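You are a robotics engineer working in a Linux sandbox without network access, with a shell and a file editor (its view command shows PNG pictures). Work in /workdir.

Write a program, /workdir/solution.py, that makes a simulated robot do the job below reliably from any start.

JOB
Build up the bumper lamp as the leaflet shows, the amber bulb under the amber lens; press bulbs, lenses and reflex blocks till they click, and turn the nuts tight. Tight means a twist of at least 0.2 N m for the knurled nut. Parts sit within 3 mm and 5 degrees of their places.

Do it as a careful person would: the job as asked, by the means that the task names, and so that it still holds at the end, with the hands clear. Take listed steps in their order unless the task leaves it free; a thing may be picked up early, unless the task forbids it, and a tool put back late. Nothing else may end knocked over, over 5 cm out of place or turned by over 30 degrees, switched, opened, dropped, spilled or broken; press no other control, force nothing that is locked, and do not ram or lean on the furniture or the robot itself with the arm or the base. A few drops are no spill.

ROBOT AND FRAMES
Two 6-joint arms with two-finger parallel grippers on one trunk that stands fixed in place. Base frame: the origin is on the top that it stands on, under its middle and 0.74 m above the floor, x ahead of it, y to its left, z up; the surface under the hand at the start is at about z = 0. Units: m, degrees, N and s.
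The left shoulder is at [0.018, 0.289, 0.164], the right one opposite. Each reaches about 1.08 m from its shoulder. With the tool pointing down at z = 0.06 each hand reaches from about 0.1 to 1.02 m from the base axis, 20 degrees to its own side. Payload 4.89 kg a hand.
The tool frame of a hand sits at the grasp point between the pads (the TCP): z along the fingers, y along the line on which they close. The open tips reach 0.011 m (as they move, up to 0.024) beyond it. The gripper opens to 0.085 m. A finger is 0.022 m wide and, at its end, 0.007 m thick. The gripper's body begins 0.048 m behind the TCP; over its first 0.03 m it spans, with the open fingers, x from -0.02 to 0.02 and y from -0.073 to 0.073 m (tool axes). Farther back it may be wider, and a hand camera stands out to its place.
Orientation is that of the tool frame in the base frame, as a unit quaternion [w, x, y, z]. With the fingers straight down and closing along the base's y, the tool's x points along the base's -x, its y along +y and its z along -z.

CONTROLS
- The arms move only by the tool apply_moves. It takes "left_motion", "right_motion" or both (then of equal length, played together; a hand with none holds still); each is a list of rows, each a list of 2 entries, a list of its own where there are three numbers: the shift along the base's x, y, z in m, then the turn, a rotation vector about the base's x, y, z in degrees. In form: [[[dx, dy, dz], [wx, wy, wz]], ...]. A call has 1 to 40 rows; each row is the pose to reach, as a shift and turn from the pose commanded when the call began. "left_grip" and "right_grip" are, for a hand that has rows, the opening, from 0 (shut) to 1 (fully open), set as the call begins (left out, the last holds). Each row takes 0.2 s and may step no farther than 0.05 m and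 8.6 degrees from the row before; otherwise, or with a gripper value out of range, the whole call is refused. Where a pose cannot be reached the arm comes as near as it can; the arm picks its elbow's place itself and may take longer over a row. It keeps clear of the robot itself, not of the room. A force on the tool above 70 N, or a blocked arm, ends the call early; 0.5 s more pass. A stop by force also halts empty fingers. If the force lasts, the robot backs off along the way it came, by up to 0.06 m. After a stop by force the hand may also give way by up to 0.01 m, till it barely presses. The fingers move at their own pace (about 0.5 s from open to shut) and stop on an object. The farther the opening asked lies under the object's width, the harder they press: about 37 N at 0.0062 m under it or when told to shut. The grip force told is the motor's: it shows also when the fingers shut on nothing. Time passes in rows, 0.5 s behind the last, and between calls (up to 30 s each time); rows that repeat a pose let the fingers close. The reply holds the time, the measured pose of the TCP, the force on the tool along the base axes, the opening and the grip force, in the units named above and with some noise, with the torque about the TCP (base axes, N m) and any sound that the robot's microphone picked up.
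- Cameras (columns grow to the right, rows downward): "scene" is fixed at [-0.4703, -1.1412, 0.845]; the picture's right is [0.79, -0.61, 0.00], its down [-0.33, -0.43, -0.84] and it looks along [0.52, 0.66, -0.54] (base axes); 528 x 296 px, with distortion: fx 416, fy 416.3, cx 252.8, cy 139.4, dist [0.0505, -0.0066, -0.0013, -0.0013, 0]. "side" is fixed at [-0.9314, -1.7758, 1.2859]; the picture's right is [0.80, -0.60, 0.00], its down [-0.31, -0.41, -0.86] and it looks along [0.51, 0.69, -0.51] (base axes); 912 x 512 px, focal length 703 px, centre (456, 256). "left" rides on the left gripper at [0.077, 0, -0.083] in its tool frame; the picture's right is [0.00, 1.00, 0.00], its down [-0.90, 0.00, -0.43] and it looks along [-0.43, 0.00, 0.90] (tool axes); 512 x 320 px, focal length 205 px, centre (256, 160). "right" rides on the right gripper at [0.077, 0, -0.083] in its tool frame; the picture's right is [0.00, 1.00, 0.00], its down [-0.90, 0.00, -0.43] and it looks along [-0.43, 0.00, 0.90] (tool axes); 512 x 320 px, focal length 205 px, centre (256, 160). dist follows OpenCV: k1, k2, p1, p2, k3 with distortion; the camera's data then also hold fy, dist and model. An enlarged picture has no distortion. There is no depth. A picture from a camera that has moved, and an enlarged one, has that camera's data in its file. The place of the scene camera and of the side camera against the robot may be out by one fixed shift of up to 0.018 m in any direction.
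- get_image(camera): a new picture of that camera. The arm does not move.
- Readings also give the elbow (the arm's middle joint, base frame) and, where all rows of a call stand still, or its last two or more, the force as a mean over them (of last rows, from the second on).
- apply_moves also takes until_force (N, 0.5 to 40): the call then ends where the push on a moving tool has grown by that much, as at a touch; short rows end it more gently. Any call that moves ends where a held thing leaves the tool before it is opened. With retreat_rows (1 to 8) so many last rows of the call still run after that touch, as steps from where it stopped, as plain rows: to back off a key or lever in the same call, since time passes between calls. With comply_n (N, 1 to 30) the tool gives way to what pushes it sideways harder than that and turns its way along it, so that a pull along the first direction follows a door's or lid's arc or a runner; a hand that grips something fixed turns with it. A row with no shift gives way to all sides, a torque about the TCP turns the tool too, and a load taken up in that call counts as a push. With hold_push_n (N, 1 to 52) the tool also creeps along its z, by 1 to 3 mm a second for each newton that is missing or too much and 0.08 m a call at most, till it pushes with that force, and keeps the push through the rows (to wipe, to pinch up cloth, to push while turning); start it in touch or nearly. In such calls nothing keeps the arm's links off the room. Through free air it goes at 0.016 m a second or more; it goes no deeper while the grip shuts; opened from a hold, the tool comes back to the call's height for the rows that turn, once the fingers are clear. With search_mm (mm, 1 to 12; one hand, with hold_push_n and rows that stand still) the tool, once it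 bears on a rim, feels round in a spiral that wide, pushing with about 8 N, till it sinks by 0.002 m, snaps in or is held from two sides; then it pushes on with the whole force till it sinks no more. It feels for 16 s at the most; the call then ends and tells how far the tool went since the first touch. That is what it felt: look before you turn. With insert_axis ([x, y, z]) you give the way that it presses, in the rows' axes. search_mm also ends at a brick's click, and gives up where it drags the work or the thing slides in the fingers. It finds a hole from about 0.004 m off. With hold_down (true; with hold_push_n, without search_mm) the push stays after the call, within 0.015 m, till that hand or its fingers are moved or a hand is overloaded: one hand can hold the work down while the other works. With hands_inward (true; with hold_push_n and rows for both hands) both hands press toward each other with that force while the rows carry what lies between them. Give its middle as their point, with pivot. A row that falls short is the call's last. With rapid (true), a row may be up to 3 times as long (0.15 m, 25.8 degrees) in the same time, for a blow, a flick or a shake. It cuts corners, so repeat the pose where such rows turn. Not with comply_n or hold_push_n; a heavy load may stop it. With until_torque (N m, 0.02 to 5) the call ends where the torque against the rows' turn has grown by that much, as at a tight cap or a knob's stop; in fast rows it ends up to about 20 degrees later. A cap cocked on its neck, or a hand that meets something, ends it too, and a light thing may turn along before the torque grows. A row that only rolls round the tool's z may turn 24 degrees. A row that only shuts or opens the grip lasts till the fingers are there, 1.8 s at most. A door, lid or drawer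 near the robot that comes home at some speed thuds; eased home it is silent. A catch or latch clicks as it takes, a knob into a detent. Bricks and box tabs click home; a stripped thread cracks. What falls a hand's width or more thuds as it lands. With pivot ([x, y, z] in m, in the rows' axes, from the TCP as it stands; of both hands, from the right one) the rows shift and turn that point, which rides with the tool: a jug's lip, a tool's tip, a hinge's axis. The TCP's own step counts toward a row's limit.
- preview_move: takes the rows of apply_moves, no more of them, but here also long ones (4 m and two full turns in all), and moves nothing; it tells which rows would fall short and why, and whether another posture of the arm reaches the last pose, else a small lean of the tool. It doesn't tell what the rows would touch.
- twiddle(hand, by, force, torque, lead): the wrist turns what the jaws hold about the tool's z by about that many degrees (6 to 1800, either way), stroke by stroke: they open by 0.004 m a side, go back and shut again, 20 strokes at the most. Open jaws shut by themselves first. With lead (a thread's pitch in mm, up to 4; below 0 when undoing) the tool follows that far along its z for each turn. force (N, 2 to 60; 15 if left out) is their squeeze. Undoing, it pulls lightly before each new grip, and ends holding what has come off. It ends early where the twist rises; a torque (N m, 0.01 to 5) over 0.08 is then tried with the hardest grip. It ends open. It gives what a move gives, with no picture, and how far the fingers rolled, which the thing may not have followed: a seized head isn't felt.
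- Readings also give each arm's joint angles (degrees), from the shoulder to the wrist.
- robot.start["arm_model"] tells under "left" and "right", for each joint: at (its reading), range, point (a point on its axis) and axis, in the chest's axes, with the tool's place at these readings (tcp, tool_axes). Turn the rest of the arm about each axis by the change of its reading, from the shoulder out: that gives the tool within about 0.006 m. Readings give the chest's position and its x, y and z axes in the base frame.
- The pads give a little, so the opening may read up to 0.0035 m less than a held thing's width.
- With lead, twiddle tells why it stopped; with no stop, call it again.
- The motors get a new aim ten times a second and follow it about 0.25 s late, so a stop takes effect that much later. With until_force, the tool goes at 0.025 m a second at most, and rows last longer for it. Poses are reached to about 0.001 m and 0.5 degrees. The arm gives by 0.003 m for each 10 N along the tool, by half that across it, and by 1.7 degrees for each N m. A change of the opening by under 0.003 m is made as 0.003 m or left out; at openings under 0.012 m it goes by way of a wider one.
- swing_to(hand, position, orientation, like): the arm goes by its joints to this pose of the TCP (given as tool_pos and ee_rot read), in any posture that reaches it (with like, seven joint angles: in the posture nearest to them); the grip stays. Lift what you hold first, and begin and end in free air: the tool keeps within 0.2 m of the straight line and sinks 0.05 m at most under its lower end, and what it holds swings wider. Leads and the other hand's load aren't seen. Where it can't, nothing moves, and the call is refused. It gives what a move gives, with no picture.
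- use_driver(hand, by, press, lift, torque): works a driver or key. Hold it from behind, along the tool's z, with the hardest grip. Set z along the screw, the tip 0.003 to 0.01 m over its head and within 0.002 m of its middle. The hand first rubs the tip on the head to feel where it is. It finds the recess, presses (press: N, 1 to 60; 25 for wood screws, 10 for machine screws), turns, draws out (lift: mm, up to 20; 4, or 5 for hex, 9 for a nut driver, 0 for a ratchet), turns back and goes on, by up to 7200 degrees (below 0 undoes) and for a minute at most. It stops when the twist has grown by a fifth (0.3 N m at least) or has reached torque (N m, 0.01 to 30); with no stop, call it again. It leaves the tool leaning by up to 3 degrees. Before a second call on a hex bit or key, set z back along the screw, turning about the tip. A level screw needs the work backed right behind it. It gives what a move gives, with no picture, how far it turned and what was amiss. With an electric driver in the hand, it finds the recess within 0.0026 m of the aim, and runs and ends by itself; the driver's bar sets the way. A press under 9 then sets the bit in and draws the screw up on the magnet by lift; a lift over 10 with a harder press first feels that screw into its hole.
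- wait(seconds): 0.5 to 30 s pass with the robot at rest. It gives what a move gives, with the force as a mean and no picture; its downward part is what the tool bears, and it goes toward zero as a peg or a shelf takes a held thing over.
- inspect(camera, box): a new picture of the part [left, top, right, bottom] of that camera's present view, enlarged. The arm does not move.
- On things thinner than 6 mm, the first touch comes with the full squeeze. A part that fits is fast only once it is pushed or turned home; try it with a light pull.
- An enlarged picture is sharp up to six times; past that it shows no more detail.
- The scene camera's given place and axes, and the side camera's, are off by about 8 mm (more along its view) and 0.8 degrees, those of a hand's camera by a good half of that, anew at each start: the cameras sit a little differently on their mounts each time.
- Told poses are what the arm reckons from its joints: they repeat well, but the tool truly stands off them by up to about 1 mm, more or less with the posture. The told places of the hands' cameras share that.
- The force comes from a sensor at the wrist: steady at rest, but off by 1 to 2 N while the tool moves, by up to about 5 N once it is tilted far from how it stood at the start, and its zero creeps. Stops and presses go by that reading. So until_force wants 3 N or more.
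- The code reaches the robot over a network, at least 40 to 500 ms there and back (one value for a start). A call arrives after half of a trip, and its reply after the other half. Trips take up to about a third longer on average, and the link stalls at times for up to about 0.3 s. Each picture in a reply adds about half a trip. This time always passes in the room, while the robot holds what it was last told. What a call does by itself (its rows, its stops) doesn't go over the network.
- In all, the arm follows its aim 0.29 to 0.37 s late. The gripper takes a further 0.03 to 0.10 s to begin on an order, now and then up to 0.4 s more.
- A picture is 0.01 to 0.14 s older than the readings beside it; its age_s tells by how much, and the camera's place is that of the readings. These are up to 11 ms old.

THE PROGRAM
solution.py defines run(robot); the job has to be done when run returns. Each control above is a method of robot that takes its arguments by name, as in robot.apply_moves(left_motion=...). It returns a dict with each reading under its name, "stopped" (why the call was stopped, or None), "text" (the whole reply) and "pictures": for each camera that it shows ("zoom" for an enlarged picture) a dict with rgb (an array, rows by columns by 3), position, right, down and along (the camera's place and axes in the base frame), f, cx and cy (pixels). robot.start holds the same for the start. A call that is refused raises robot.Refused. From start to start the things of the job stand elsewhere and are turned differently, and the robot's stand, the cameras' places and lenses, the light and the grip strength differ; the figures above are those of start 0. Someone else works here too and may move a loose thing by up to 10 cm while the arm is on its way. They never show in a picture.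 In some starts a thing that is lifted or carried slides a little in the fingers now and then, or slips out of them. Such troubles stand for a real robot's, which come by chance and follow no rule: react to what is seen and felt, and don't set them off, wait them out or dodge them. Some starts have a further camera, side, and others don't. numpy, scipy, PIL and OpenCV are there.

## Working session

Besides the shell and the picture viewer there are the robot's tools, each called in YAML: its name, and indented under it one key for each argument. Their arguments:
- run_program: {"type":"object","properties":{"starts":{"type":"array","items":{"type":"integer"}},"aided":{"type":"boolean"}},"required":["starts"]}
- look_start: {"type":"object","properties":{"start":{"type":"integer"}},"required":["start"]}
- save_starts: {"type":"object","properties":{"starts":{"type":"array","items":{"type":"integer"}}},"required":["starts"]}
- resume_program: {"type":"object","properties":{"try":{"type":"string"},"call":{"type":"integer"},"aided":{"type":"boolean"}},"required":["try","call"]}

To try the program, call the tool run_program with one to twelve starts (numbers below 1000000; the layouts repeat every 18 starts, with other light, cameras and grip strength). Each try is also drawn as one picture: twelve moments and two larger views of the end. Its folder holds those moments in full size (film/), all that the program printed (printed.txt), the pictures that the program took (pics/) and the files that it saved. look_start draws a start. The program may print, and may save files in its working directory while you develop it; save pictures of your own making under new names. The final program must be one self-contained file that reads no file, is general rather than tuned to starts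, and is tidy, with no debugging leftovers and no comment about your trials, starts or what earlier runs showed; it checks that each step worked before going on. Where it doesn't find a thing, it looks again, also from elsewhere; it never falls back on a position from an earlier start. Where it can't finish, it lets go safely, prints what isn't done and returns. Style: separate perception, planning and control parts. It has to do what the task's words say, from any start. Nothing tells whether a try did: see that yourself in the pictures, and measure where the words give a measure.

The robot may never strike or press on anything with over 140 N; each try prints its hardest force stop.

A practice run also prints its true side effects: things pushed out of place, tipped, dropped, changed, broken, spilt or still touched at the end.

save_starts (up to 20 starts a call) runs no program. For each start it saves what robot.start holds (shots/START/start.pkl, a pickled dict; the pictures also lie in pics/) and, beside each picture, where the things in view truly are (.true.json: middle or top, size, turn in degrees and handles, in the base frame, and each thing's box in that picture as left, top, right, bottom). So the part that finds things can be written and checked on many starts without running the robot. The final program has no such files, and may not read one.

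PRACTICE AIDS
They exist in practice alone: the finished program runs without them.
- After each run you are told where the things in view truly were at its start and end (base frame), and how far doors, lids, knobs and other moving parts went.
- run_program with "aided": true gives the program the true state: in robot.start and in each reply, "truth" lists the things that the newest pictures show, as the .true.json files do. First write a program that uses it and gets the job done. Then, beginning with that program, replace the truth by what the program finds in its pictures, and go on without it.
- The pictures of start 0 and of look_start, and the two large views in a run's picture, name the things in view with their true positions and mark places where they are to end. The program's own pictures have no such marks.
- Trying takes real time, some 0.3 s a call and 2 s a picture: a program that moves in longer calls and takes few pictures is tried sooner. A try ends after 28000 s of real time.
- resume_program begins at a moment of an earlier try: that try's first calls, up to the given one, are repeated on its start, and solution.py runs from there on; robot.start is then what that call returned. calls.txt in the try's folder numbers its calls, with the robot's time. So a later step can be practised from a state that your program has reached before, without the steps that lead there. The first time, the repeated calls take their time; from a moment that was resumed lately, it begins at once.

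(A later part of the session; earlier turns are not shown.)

```bash
cd /workdir; ls -R runs/003_start0; cat runs/003_start0/calls.txt; cut -c1-400 runs/003_start0/printed.txt
```

```text
runs/003_start0:
calls.txt
film
film.png
pics
printed.txt
solution.py

runs/003_start0/film:
00_0s.png
01_0s.png
02_0s.png
03_6s.png
04_6s.png
05_6s.png
06_6s.png
07_6s.png
08_6s.png
09_8s.png
10_8s.png
11_8s.png

runs/003_start0/pics:
000_left.json
000_left.png
000_right.json
000_right.png
000_scene.json
000_scene.png
000_side.json
000_side.png
001_zoom.json
001_zoom.png
005_right.json
005_right.png
006_zoom.json
006_zoom.png
007_zoom.json
007_zoom.png
1 0.2 s inspect
2 3.2 s apply_moves
3 6.2 s apply_moves
4 6.5 s get_image
5 7.1 s inspect
6 7.5 s inspect
dict_keys(['stopped', 'text', 'time_s', 'left_tool_pos', 'left_ee_rot', 'left_force', 'left_ft_torque', 'left_opening', 'left_finger_force', 'left_joint angles', 'left_elbow', 'right_tool_pos', 'right_ee_rot', 'right_force', 'right_ft_torque', 'right_opening', 'right_finger_force', 'right_joint angles', 'right_elbow', 'chest position', 'chest axes', 'truth', 'pictures', 'arm_model'])
[{"name": "chrome reflector", "centre": [0.157, 0.263, 0.01], "size": [0.052, 0.035, 0.02], "yaw": -166.0, "tilt": 0, "foot_top_z": [0.0, 0.02]}, {"name": "chrome reflector", "centre": [0.413, 0.12, 0.01], "size": [0.052, 0.035, 0.02], "yaw": 53.0, "tilt": 0, "foot_top_z": [0.0, 0.02]}, {"name": "lamp bezel", "centre": [0.401, -0.132, 0.015], "size": [0.336, 0.058, 0.012], "yaw": 93.0, "tilt": 11,
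3.66 times; it has an f, cx and cy of its own
{'position': array([-0.9314, -1.7758,  1.2859]), 'right': array([ 0.8015, -0.598 ,  0.    ]), 'down': array([-0.3057, -0.4097, -0.8595]), 'along': array([ 0.514 ,  0.6888, -0.5112]), 'f': 2572.3, 'cx': 148.8, 'cy': 387.7, 'age_s': 0.101, 'rgb': (512, 912, 3)}
time_s: 3.2
left_tool_pos: [0.4497, 0.4501, 0.3506]
left_ee_rot: [0.001, -0.001, 1.0, -0.001]
left_force: [0.2, 0.2, 0.2]
left_ft_torque: [-0.01, 0.03, 0.0]
left_opening: 0.0851
left_finger_force: 0.1
left_joint angles: [-24.5, -17.1, 0.0, 103.8, 86.9, 89.9, -24.5]
left_elbow: [-0.0509, 0.362, 0.57]
right_tool_pos: [0.5944, -0.541, 0.3647]
right_ee_rot: [0.001, 0.0, 1.0, 0.0]
right_force: [0.2, -0.1, 0.2]
right_ft_torque: [0.01, 0.04, 0.0]
right_opening: 0.0851
right_finger_force: 0.0
right_joint angles: [-26.9, 5.3, 0.0, 81.8, 87.2, 90.0, -26.9]
right_elbow: [0.0981, -0.4321, 0.5871]
left joints allow a turn about the tool's z of: [150.0, -200.0]
chest position: [0.0001, -0.0002, 0.164]
chest axes: [[1.0, 0.0001, 0.0], [-0.0001, 1.0, 0.0], [0.0, 0.0, 1.0]] []
time_s: 6.2
left_tool_pos: [0.4497, 0.45, 0.3506]
left_ee_rot: [0.001, 0.0, 1.0, 0.0]
left_force: [0.1, 0.2, 0.3]
left_ft_torque: [-0.01, 0.0, 0.01]
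left_opening: 0.0851
left_finger_force: 0.0
left_joint angles: [-24.4, -17.0, 0.0, 103.8, 86.9, 90.0, -24.4]
left_elbow: [-0.0509, 0.362, 0.57]
right_tool_pos: [0.4197, -0.1495, 0.2997]
right_ee_rot: [0.26, 0.001, 0.966, -0.002]
right_force: [-1.1, -0.4, -1.0]
right_ft_torque: [0.03, -0.2, -0.02]
right_opening: 0.0851
right_finger_force: 0.0
right_joint angles: [26.9, -18.0, 0.0, 123.5, 132.7, 103.3, 23.8]
right_elbow: [-0.0599, -0.473, 0.5679]
right joints allow a turn about the tool's z of: [150.0, -190.0]
chest position: [0.0001, -0.0002, 0.164]
chest axes: [[1.0, 0.0, 0.0], [0.0, 1.0, 0.0], [0.0, 0.0, 1.0]] []
taken
[{"name": "chrome reflector", "centre": [0.157, 0.263, 0.01], "size": [0.052, 0.035, 0.02], "yaw": -166.0, "tilt": 0, "foot_top_z": [0.0, 0.02]}, {"name": "chrome reflector", "centre": [0.413, 0.12, 0.01], "size": [0.052, 0.035, 0.02], "yaw": 53.0, "tilt": 0, "foot_top_z": [0.0, 0.02]}, {"name": "lamp bezel", "centre": [0.401, -0.132, 0.015], "size": [0.336, 0.058, 0.012], "yaw": 93.0, "tilt": 11,
```

View /workdir/runs/003_start0/film.png

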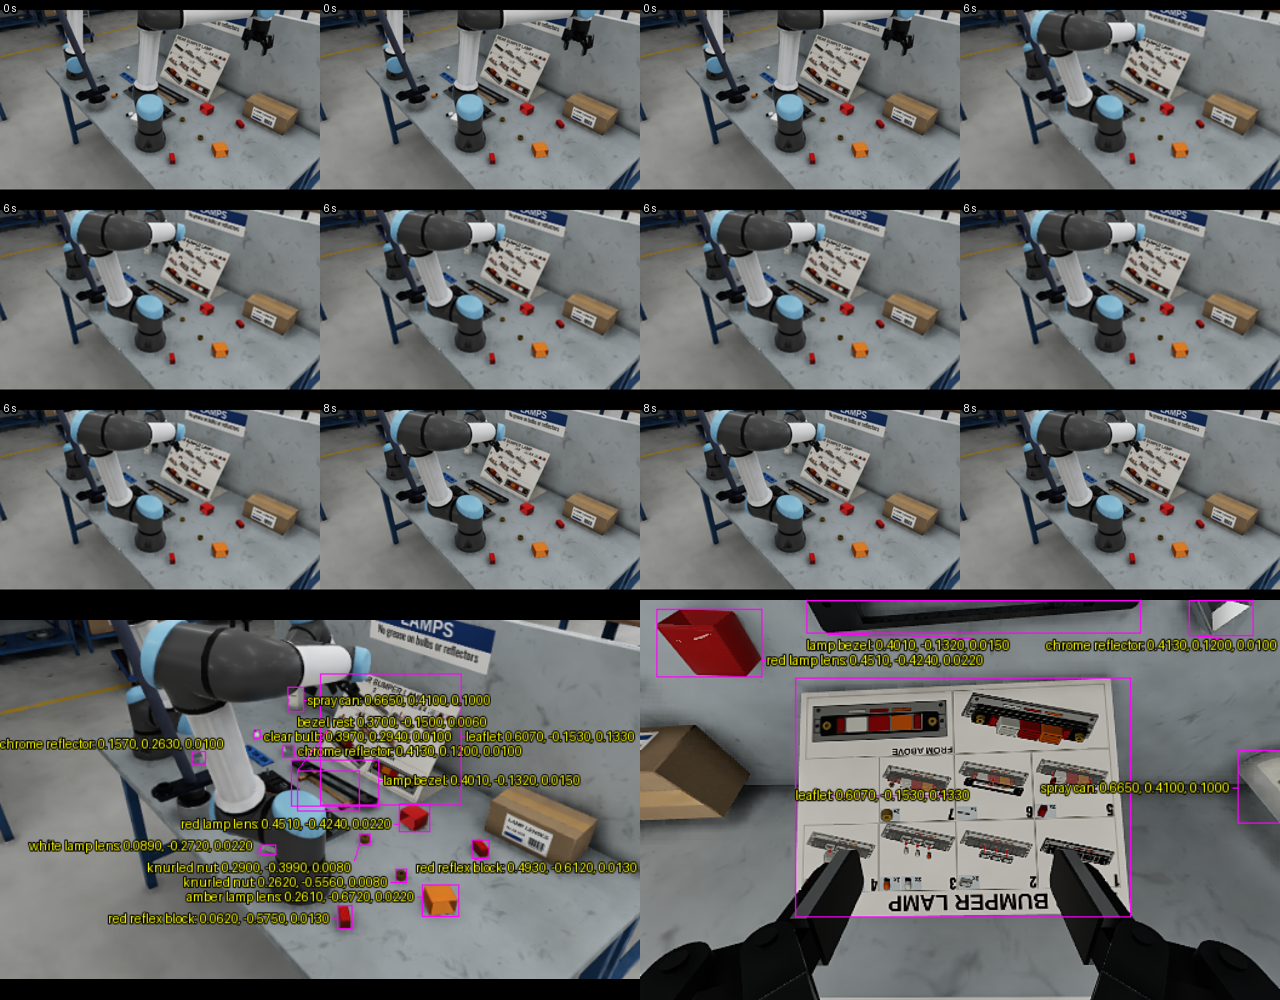

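```bash
cd /workdir; python3 -c "
import cv2,numpy as np
a=cv2.imread('runs/003_start0/pics/006_zoom.png');b=cv2.imread('runs/003_start0/pics/007_zoom.png')
print(a.shape,b.shape)
cv2.imwrite('tmp/a.png',cv2.resize(a[::-1,::-1],None,fx=2,fy=2,interpolation=cv2.INTER_CUBIC))
"; cat runs/003_start0/pics/006_zoom.json
```

```text
(320, 512, 3) (320, 512, 3)
{"position": [0.3124, -0.1498, 0.3339], "right": [0.0027, 1.0, -0.0006], "down": [0.5666, -0.001, 0.824], "along": [0.8239, -0.0026, -0.5666], "f": 328.6, "cx": 256.0, "cy": 256.0, "age_s": 0.045}
```

View /workdir/tmp/a.png

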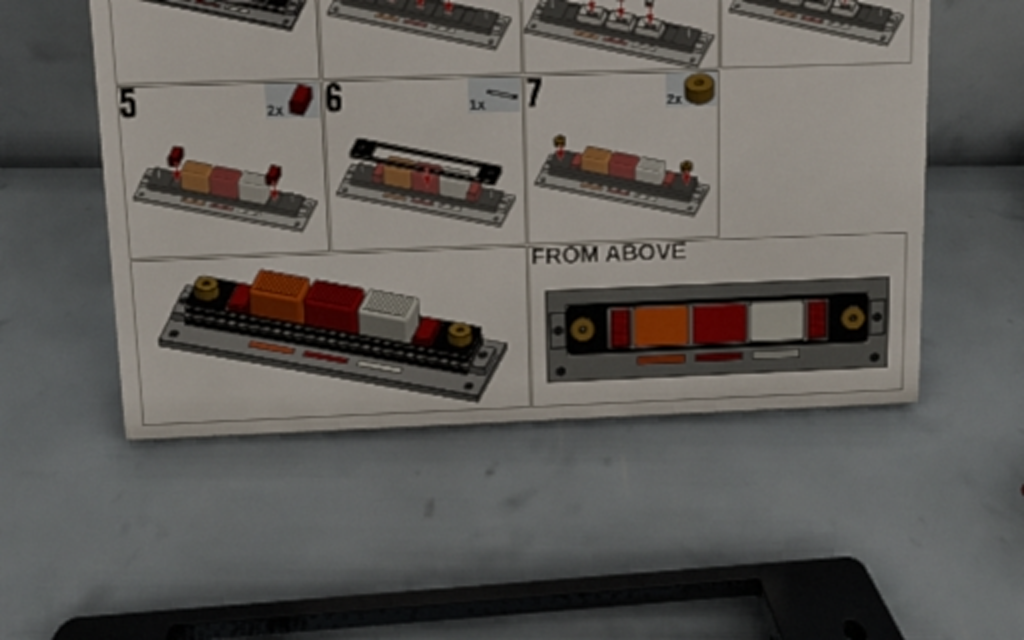

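View /workdir/runs/003_start0/pics/001_zoom.png

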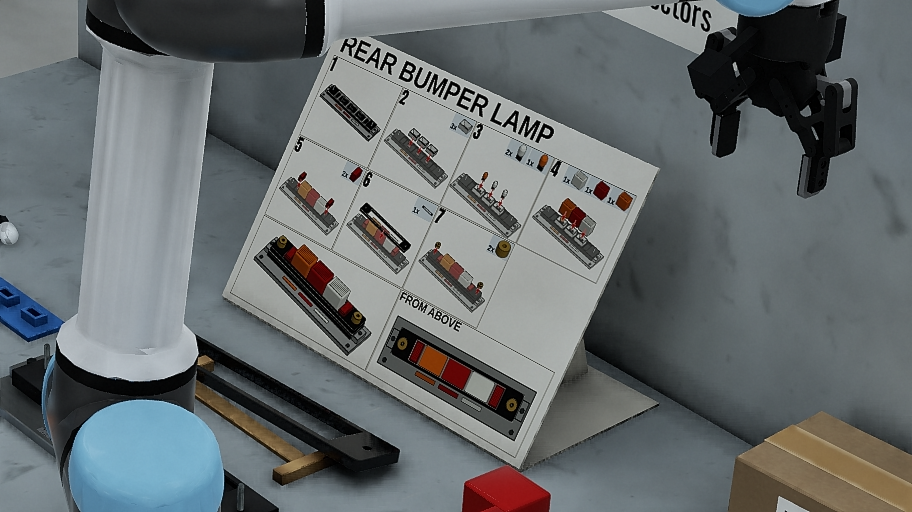

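```bash
cd /workdir; cat > tmp/truth.py <<'EOF'
import json,pickle,numpy as np
def truth(s):
    th={}
    for c in ['scene','side','left','right']:
        try: t=json.load(open(f'/workdir/shots/{s}/pics/000_{c}.true.json'))
        except: continue
        for x in t['things']:
            th[(x['name'],tuple(x['centre']))]=x
    return sorted(th.values(),key=lambda x:x['name'])
if __name__=='__main__':
  import matplotlib
EOF
python3 -c "import matplotlib" ; python3 -c "import numba"; python3 -c "import mujoco"; python3 -c "import skimage"; python3 -c "import sklearn"; python3 -c "import torch"; which gcc g++; pip list 2>/dev/null
python3 - <<'EOF'
import sys; sys.path.insert(0,'/workdir/tmp')
from truth import truth
import numpy as np,cv2
ims=[]
col={'amber bulb':(0,140,255),'clear bulb':(255,255,255),'chrome reflector':(90,90,90),'lamp bezel':(0,0,0),'amber lamp lens':(0,140,255),'red lamp lens':(0,0,200),'white lamp lens':(255,255,255),'red reflex block':(0,0,200),'knurled nut':(0,120,120),'leaflet':(200,220,220),'parts box':(80,130,170),'spray can':(0,160,0),'bulb stand':(255,0,0),'bezel rest':(80,130,170)}
S=280
def P(x,y): return (int(290-y*S),int(235-x*S))
names=set()
for s in range(18):
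    im=np.full((270,580,3),170,np.uint8)
    for y in (0.42,-0.42): cv2.circle(im,P(0.06,y),int(0.075*S),(200,150,100),-1)
    cv2.circle(im,P(0,0),int(0.05*S),(100,50,50),-1)
    for t in truth(s):
        names.add((t['name'],tuple(t['size']),t['tilt'] if 'bezel' not in t['name'] else 0))
        sz=t['size']; a,b=sz[0],sz[1]
        if t['tilt']==90: b=sz[2]
        c,sn=np.cos(np.radians(t['yaw'])),np.sin(np.radians(t['yaw']))
        pts=np.array([P(t['centre'][0]+c*i*a/2-sn*j*b/2,t['centre'][1]+sn*i*a/2+c*j*b/2) for i,j in((1,1),(1,-1),(-1,-1),(-1,1))])
        cv2.fillPoly(im,[pts],col.get(t['name'],(255,0,255)))
    cv2.putText(im,str(s),(5,25),0,0.9,(0,255,255),2); cv2.rectangle(im,(0,0),(579,269),(0,0,0)); ims.append(im)
cv2.imwrite('/workdir/tmp/a.png',np.vstack([np.hstack(ims[i*3:i*3+3]) for i in range(6)]))
for n in sorted(names): print(n)
EOF
```

```text
('amber bulb', (0.02, 0.02, 0.042), 90)
('amber bulb', (0.02, 0.02, 0.042), 96)
('amber lamp lens', (0.06, 0.043, 0.054), 90)
('bezel rest', (0.214, 0.075, 0.012), 0)
('bulb stand', (0.149, 0.048, 0.016), 0)
('chrome reflector', (0.052, 0.035, 0.02), 0)
('clear bulb', (0.02, 0.02, 0.042), 90)
('clear bulb', (0.02, 0.02, 0.042), 100)
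('clear bulb', (0.02, 0.02, 0.042), 101)
('knurled nut', (0.026, 0.025, 0.015), 0)
('lamp bezel', (0.336, 0.058, 0.012), 0)
('leaflet', (0.42, 0.193, 0.265), 0)
('parts box', (0.22, 0.12, 0.1), 0)
('red lamp lens', (0.06, 0.043, 0.054), 90)
('red reflex block', (0.022, 0.043, 0.026), 0)
('spray can', (0.065, 0.065, 0.2), 0)
('white lamp lens', (0.06, 0.043, 0.054), 90)Traceback (most recent call last):
  File "<string>", line 1, in <module>
    import matplotlib
ModuleNotFoundError: No module named 'matplotlib'
Traceback (most recent call last):
  File "<string>", line 1, in <module>
    import numba
ModuleNotFoundError: No module named 'numba'
Traceback (most recent call last):
  File "<string>", line 1, in <module>
    import skimage
ModuleNotFoundError: No module named 'skimage'
Traceback (most recent call last):
  File "<string>", line 1, in <module>
    import sklearn
ModuleNotFoundError: No module named 'sklearn'
Traceback (most recent call last):
  File "<string>", line 1, in <module>
    import torch
ModuleNotFoundError: No module named 'torch'
which: no gcc in (/usr/local/sbin:/usr/local/bin:/usr/sbin:/usr/bin:/sbin:/bin)
which: no g++ in (/usr/local/sbin:/usr/local/bin:/usr/sbin:/usr/bin:/sbin:/bin)
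```

View /workdir/tmp/a.png

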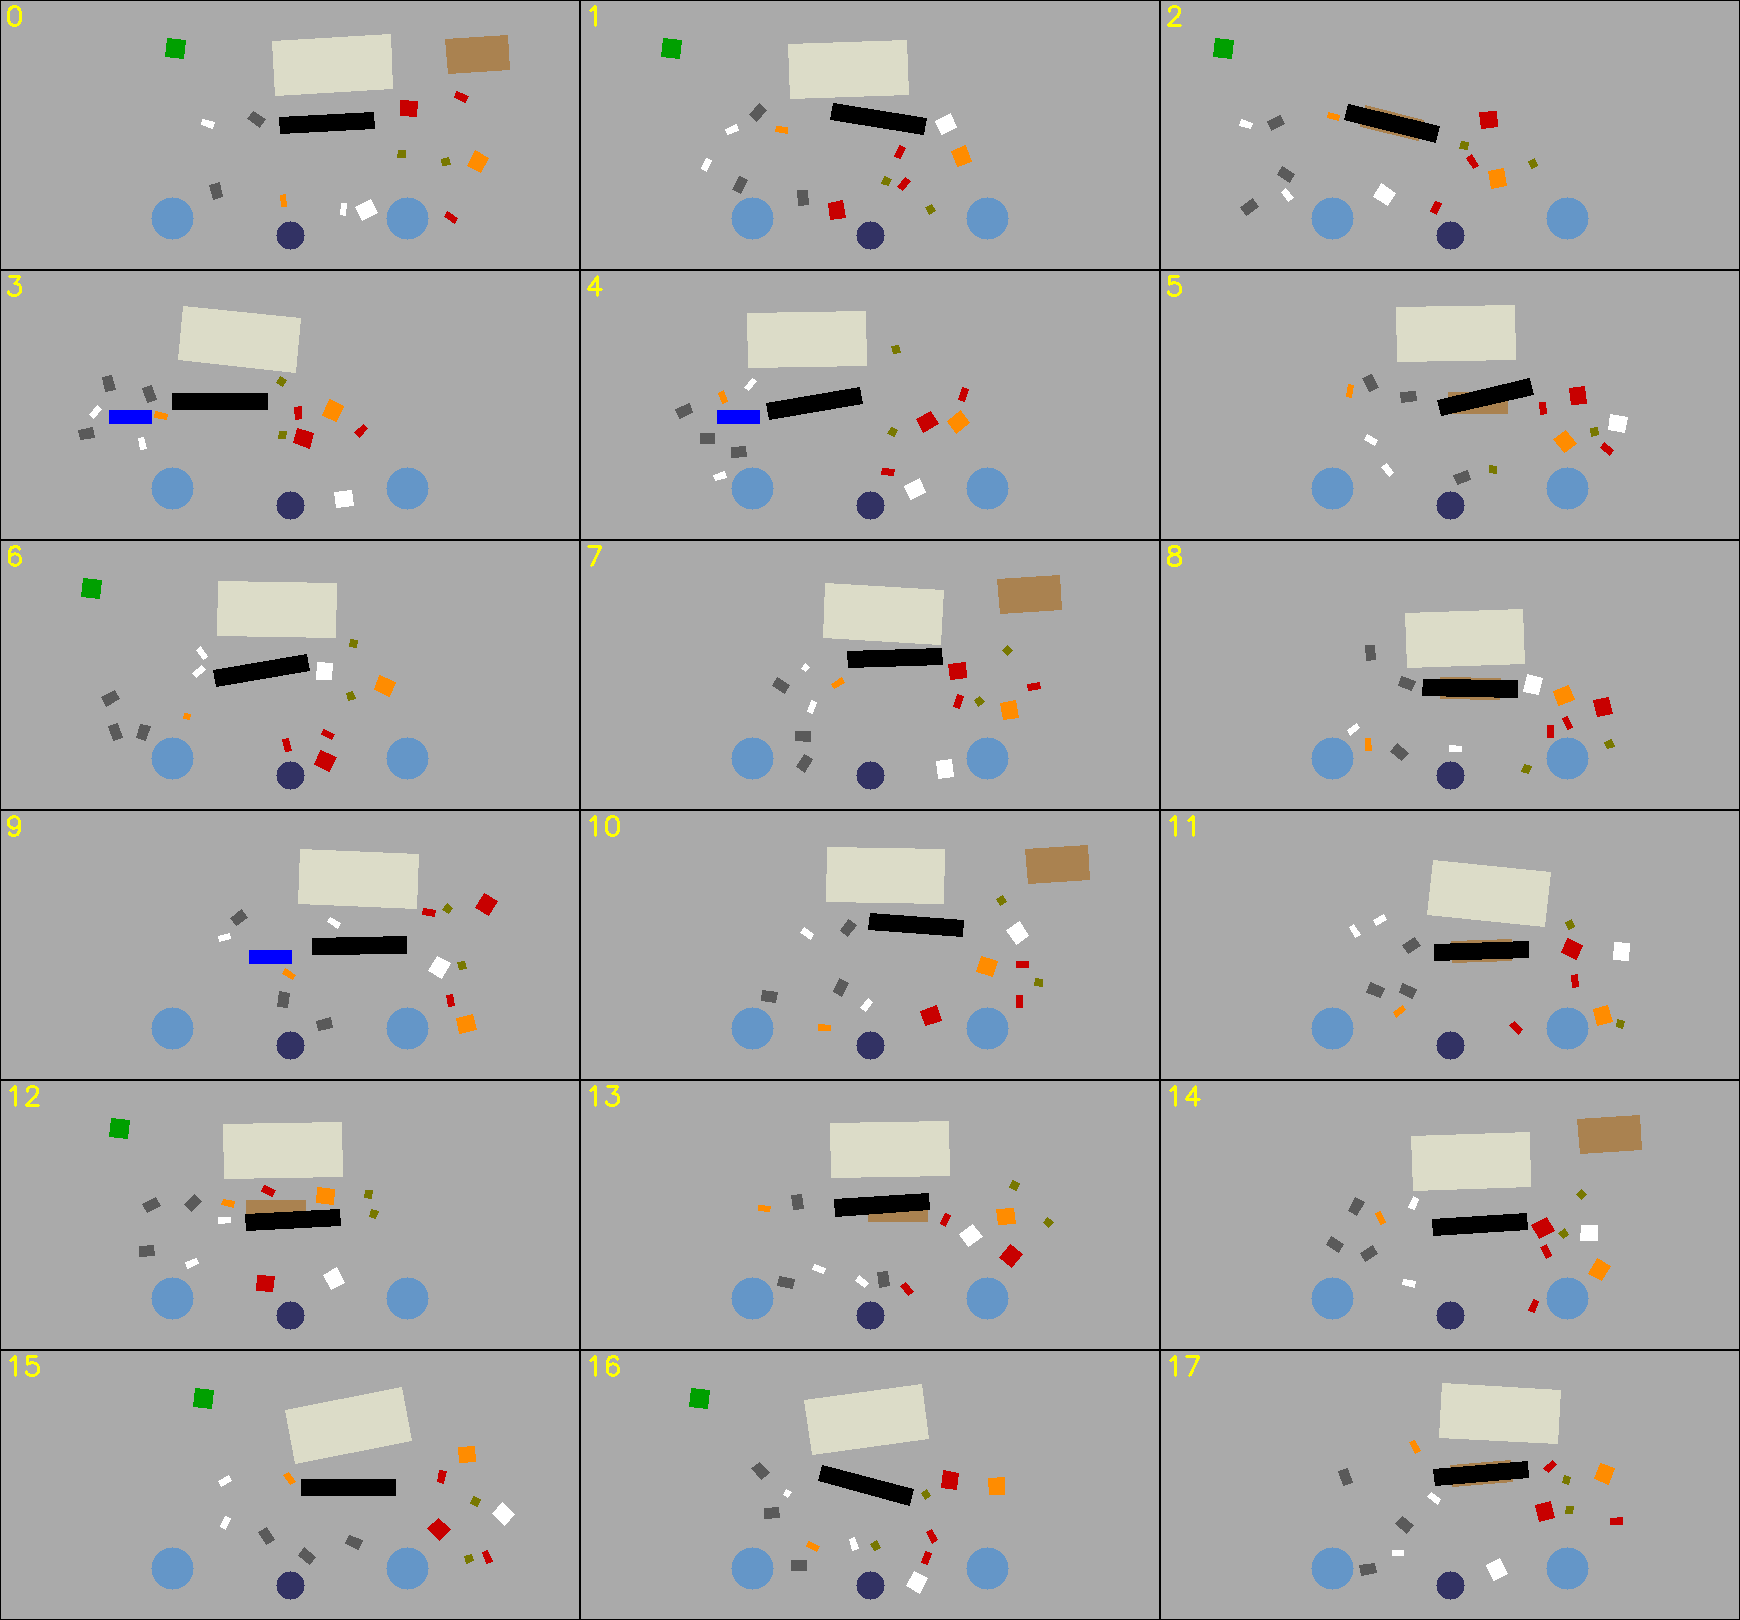

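```bash
cd /workdir; python3 - <<'EOF'
import sys; sys.path.insert(0,'/workdir/tmp')
from truth import truth
import numpy as np
L=[]
for s in range(18):
    for t in truth(s):
        c=np.array(t['centre'][:2])
        if t['name'] in('leaflet','parts box','spray can','bezel rest','bulb stand'): 
            if t['name'] in ('bezel rest','bulb stand'): print(s,t['name'],t['centre'],t['yaw'])
            continue
        if 'bezel' in t['name']: print(s,'bezel',t['centre'],t['yaw'],t['tilt'],t['foot_top_z'])
        L.append((min(np.linalg.norm(c-[0.06,0.42]),np.linalg.norm(c-[0.06,-0.42])),np.linalg.norm(c),s,t['name'],t['centre'],t['yaw']))
for l in sorted(L)[:16]: print('%.3f %.3f'%l[:2],*l[2:])
print()
for l in sorted(L,key=lambda l:l[1])[:6]: print('%.3f %.3f'%l[:2],*l[2:])
EOF
cat > solution.py <<'EOF'
import numpy as np, json, cv2
from scipy.spatial.transform import Rotation as Rot
def qR(q): return Rot.from_quat([q[1],q[2],q[3],q[0]])
D=Rot.from_matrix(np.diag([-1,1,-1]))
class B:
    def __init__(s,robot): s.r=robot; s.cur=robot.start; s.n=0
    def go(s,h,pos,R,**k):
        cur=s.cur
        p0=np.array(cur[h+'_tool_pos']); R0=qR(cur[h+'_ee_rot'])
        d=np.array(pos)-p0; w=(R*R0.inv()).as_rotvec(degrees=True)
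        n=int(max(np.linalg.norm(d)/0.045,np.linalg.norm(w)/8,1))+1
        rows=[[list(d*(i+1)/n),list(w*(i+1)/n)] for i in range(n)]
        s.cur=s.r.apply_moves(**{h+'_motion':rows},**k)
        print(h,np.round(pos,3),s.cur[h+'_tool_pos'],s.cur['stopped'],s.cur[h+'_joint angles'])
    def look(s,h,target,dist,yaw,pitch,halfs,name):
        # camera looks along a line pitched from vertical
        R=Rot.from_euler('z',yaw,degrees=True)*Rot.from_euler('y',25.5-pitch,degrees=True)*D
        al=R.apply([-0.43,0,0.903]); cam=np.array(target)-dist*al
        s.go(h,cam-R.apply([0.077,0,-0.083]),R)
        for i,half in enumerate(halfs):
            a=205*half/dist
            r=s.r.inspect(camera=h,box=[int(256-a),int(160-a*.625),int(256+a),int(160+a*.625)])
            cv2.imwrite(f'{name}_{i}.png',r['pictures']['zoom']['rgb'][:,:,::-1])
def run(robot):
    b=B(robot)
    b.go('left',[0.45,0.45,0.35],D)
    b.go('right',[0.3,-0.15,0.30],D)
    b.look('right',[0.27,-0.15,0.02],0.25,0,0,[0.22,0.11],'h_top')
    b.look('right',[0.26,-0.15,0.02],0.2,90,45,[0.08],'h_obl')
    b.look('right',[0.26,-0.26,0.02],0.2,90,45,[0.08],'h_obl_end')
    b.look('right',[0.26,-0.26,0.02],0.2,0,0,[0.08],'h_top_end')
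    b.look('right',[0.26,-0.15,0.02],0.2,0,35,[0.16,0.07],'h_obl0')
    b.look('right',[0.29,-0.399,0.01],0.2,60,40,[0.04],'nut')
    b.look('right',[0.451,-0.424,0.02],0.2,0,40,[0.07],'lens')
    b.look('right',[0.451,-0.424,0.02],0.2,60,40,[0.07],'lens2')
    b.look('right',[0.493,-0.612,0.01],0.2,0,45,[0.04],'block')
    b.go('right',[0.4,-0.5,0.30],D)
    b.look('left',[0.397,0.294,0.01],0.2,0,0,[0.04],'bulb')
    b.look('left',[0.397,0.294,0.01],0.2,-60,45,[0.04],'bulb2')
    b.look('left',[0.315,0.17,0.01],0.2,0,0,[0.12],'stand')
    b.look('left',[0.315,0.17,0.01],0.2,-60,45,[0.08],'stand2')
    b.look('left',[0.413,0.12,0.01],0.2,0,0,[0.05],'refl')
    b.look('left',[0.413,0.12,0.01],0.2,-40,50,[0.05],'refl2')
EOF
```

```text
0 bezel [0.401, -0.132, 0.015] 93.0 11 [0.0, 0.03]
1 bezel [0.415, -0.031, 0.012] 81.0 13 [0.0, 0.025]
2 bezel rest [0.399, 0.208, 0.006] -104.0
2 bezel [0.399, 0.208, 0.018] -104.0 0 [0.012, 0.024]
3 bulb stand [0.315, 0.57, 0.008] -90.0
3 bezel [0.37, 0.25, 0.018] -90.0 0 [0.012, 0.024]
4 bulb stand [0.315, 0.47, 0.008] -90.0
4 bezel [0.362, 0.199, 0.017] 100.0 9 [0.0, 0.035]
5 bezel rest [0.364, -0.1, 0.006] -90.0
5 bezel [0.384, -0.127, 0.017] 103.0 9 [0.0, 0.035]
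6 bezel [0.373, 0.102, 0.018] -80.0 2 [0.009, 0.026]
7 bezel [0.417, -0.09, 0.015] 92.0 11 [0.0, 0.029]
8 bezel rest [0.31, -0.072, 0.006] -91.0
8 bezel [0.31, -0.072, 0.018] -91.0 0 [0.012, 0.024]
9 bulb stand [0.315, 0.07, 0.008] -90.0
9 bezel [0.354, -0.248, 0.018] -89.0 0 [0.012, 0.024]
10 bezel [0.428, -0.166, 0.012] -94.0 13 [0.0, 0.025]
11 bezel rest [0.336, -0.113, 0.006] -88.0
11 bezel [0.336, -0.113, 0.018] -88.0 0 [0.012, 0.024]
12 bezel rest [0.37, 0.05, 0.006] -90.0
12 bezel [0.34, -0.012, 0.015] 93.0 10 [0.0, 0.029]
13 bezel rest [0.37, -0.1, 0.006] -90.0
13 bezel [0.394, -0.044, 0.015] -86.0 10 [0.0, 0.03]
14 bezel [0.323, -0.108, 0.017] 94.0 2 [0.01, 0.024]
15 bezel [0.349, -0.209, 0.018] -90.0 0 [0.012, 0.024]
16 bezel [0.357, 0.015, 0.018] 75.0 0 [0.012, 0.024]
17 bezel rest [0.399, -0.112, 0.006] -85.0
17 bezel [0.399, -0.112, 0.018] -85.0 0 [0.012, 0.024]
0.113 0.390 8 red reflex block [0.154, -0.358, 0.013] -89.0
0.122 0.545 4 clear bulb [0.102, 0.535, 0.01] -162.0
0.124 0.301 14 red reflex block [0.033, -0.299, 0.013] -111.0
0.126 0.459 8 red reflex block [0.186, -0.42, 0.013] 114.0
0.127 0.497 1 chrome reflector [0.179, 0.464, 0.01] 152.0
0.127 0.298 17 chrome reflector [0.056, 0.293, 0.01] 101.0
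0.128 0.399 10 chrome reflector [0.173, 0.36, 0.01] 83.0
0.128 0.381 8 clear bulb [0.163, 0.344, 0.01] -140.0
0.132 0.322 13 chrome reflector [0.116, 0.3, 0.01] 79.0
0.133 0.555 11 amber lamp lens [0.105, -0.545, 0.022] -164.0
0.137 0.311 8 amber bulb [0.108, 0.292, 0.01] 91.0
0.139 0.505 4 chrome reflector [0.19, 0.468, 0.01] -87.0
0.139 0.546 6 chrome reflector [0.152, 0.524, 0.01] 163.0
0.143 0.397 12 clear bulb [0.185, 0.351, 0.01] -157.0
0.148 0.556 10 red reflex block [0.154, -0.534, 0.013] -90.0
0.151 0.286 0 white lamp lens [0.089, -0.272, 0.022] -62.0

0.401 0.096 8 clear bulb [0.094, -0.02, 0.01] -2.0
0.412 0.108 6 red reflex block [0.107, 0.011, 0.013] 103.0
0.378 0.108 5 chrome reflector [0.099, -0.044, 0.01] -68.0
0.372 0.109 2 red reflex block [0.097, 0.05, 0.013] 65.0
0.362 0.120 15 chrome reflector [0.103, -0.061, 0.01] -131.0
0.395 0.122 13 clear bulb [0.118, 0.029, 0.01] -41.0
```

run_program:
  starts: [0]

```text
start 0: the program ran to its end; ended at 55 s after 35 calls; force stops 0; side effects: none; picture: runs/004_start0/film.png
truly, at the start (base frame, m): chrome reflector middle [0.157, 0.263, 0.01], turned -166.0 degrees; chrome reflector middle [0.413, 0.12, 0.01], turned 53.0 degrees; lamp bezel middle [0.401, -0.132, 0.015], turned 93.0 degrees; amber bulb middle [0.123, 0.023, 0.01], turned -84.0 degrees; clear bulb middle [0.092, -0.191, 0.01], turned 85.0 degrees; clear bulb middle [0.397, 0.294, 0.01], turned -18.0 degrees; amber lamp lens middle [0.261, -0.672, 0.022], turned 151.0 degrees; red lamp lens middle [0.451, -0.424, 0.022], turned 88.0 degrees; white lamp lens middle [0.089, -0.272, 0.022], turned -62.0 degrees; red reflex block middle [0.493, -0.612, 0.013], turned 158.0 degrees; red reflex block middle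 [0.062, -0.575, 0.013], turned -34.0 degrees; knurled nut middle [0.29, -0.399, 0.008], turned 87.0 degrees; knurled nut middle [0.262, -0.556, 0.008], turned 104.0 degrees; parts box middle [0.645, -0.67, 0.05], turned -86.0 degrees; leaflet middle [0.607, -0.153, 0.133], turned -87.0 degrees; spray can middle [0.665, 0.41, 0.1], turned -96.0 degrees
truly, at the end (base frame, m): chrome reflector middle [0.157, 0.263, 0.01], turned -166.0 degrees; chrome reflector middle [0.413, 0.12, 0.01], turned 53.0 degrees; lamp bezel middle [0.401, -0.132, 0.015], turned 93.0 degrees; amber bulb middle [0.123, 0.023, 0.01], turned -84.0 degrees; clear bulb middle [0.092, -0.191, 0.01], turned 85.0 degrees; clear bulb middle [0.397, 0.294, 0.01], turned -18.0 degrees; amber lamp lens middle [0.261, -0.672, 0.022], turned 151.0 degrees; red lamp lens middle [0.451, -0.424, 0.022], turned 88.0 degrees; white lamp lens middle [0.089, -0.272, 0.022], turned -62.0 degrees; red reflex block middle [0.493, -0.612, 0.013], turned 158.0 degrees; red reflex block middle [0.062, -0.575, 0.013], turned -34.0 degrees; knurled nut middle [0.29, -0.399, 0.008], turned 87.0 degrees; knurled nut middle [0.262, -0.556, 0.008], turned 104.0 degrees; bulb stand middle [0.315, 0.17, 0.008], turned -90.0 degrees; bezel rest middle [0.37, -0.15, 0.006], turned -90.0 degrees; leaflet middle [0.607, -0.153, 0.133], turned -87.0 degrees
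left [0.45 0.45 0.35] [0.4491, 0.45, 0.3503] None [-24.6, -17.2, 0.0, 104.0, 86.9, 89.8, -24.6]
right [ 0.3  -0.15  0.3 ] [0.2991, -0.1504, 0.2999] None [26.8, -21.7, 0.0, 114.2, 92.6, 90.2, 26.8]
right [ 0.304 -0.15   0.162] [0.3047, -0.15, 0.1624] None [19.9, -3.4, 0.0, 118.6, 90.8, 81.2, 17.8]
right [ 0.26  -0.191  0.109] [0.2604, -0.1909, 0.1086] None [4.2, -34.0, 0.0, 151.8, 119.6, 70.7, -85.3]
right [ 0.26  -0.301  0.109] [0.2598, -0.256, 0.1088] None [-15.7, -45.7, 0.0, 152.6, 101.3, 71.2, -106.7]
right [ 0.294 -0.26   0.112] [0.2937, -0.2609, 0.1121] None [4.3, -9.8, 0.0, 132.1, 96.7, 88.3, 4.2]
right [ 0.235 -0.15   0.115] [0.2349, -0.1493, 0.1154] None [37.2, -21.1, 0.0, 145.3, 132.0, 95.7, 36.7]
right [ 0.273 -0.428  0.102] [0.2507, -0.2623, 0.1093] None [0.4, -50.3, 0.0, 156.1, 116.1, 84.7, -23.6]
right [ 0.418 -0.424  0.112] [0.4175, -0.4247, 0.1123] None [-27.6, -19.5, 0.0, 147.2, 140.4, 83.5, -26.8]
right [ 0.434 -0.453  0.112] [0.435, -0.4517, 0.1122] None [-36.0, -12.1, 0.0, 138.1, 124.6, 75.5, -96.4]
right [ 0.452 -0.612  0.099] [0.4516, -0.6131, 0.0989] None [-53.5, -4.0, 0.0, 140.0, 147.6, 74.1, -51.9]
right [ 0.4 -0.5  0.3] [0.4002, -0.4992, 0.3003] None [-35.4, -23.7, 0.0, 115.4, 92.2, 90.3, -35.4]
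left [0.431 0.294 0.102] [0.431, 0.2939, 0.102] None [-0.9, 8.2, 0.0, 116.1, 98.6, 90.6, -0.8]
left [0.376 0.33  0.099] [0.377, 0.3294, 0.0989] None [-24.6, -24.5, 0.0, 149.9, 127.1, 70.5, -84.4]
left [0.349 0.17  0.102] [0.3483, 0.1703, 0.102] None [15.7, 4.5, 0.0, 120.7, 100.7, 83.3, 14.2]
left [0.294 0.206 0.099] [0.2948, 0.205, 0.0983] None [3.1, -31.4, 0.0, 155.4, 135.0, 73.7, -55.2]
left [0.447 0.12  0.102] [0.4475, 0.1205, 0.1026] None [17.8, 18.5, 0.0, 102.9, 96.8, 82.3, 16.0]
left [0.376 0.151 0.095] [0.3746, 0.152, 0.0952] None [15.2, -6.9, 0.0, 148.9, 164.5, 80.0, -22.8]
```

```bash
cd /workdir; cat > tmp/mont.py <<'EOF'
import sys,cv2,numpy as np,os
def mont(files,cols=3,out='/workdir/tmp/a.png',scale=1.0,label=True):
    ims=[]
    for f in files:
        im=cv2.imread(f) if isinstance(f,str) else f
        if scale!=1: im=cv2.resize(im,None,fx=scale,fy=scale,interpolation=cv2.INTER_CUBIC if scale>1 else cv2.INTER_AREA)
        if label and isinstance(f,str): cv2.putText(im,os.path.basename(f)[:-4],(3,14),0,0.5,(0,255,255),1)
        ims.append(im)
    H=max(i.shape[0] for i in ims);W=max(i.shape[1] for i in ims)
    rows=(len(ims)+cols-1)//cols
    o=np.zeros((rows*H,cols*W,3),np.uint8)
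    for k,i in enumerate(ims): o[k//cols*H:k//cols*H+i.shape[0],k%cols*W:k%cols*W+i.shape[1]]=i
    cv2.imwrite(out,o)
if __name__=='__main__':
    mont(sys.argv[4:],int(sys.argv[2]),sys.argv[1],float(sys.argv[3]))
EOF
ls runs/004_start0; cd runs/004_start0; python3 ../../tmp/mont.py /workdir/tmp/a.png 2 1.5 h_*.png;  python3 ../../tmp/mont.py /workdir/tmp/b.png 3 1 nut* lens* block* bulb* stand* refl*
```

```text
block_0.png
bulb2_0.png
bulb_0.png
calls.txt
film
film.png
h_obl0_0.png
h_obl0_1.png
h_obl_0.png
h_obl_end_0.png
h_top_0.png
h_top_1.png
h_top_end_0.png
lens2_0.png
lens_0.png
nut_0.png
pics
printed.txt
refl2_0.png
refl_0.png
solution.py
stand2_0.png
stand_0.png
```

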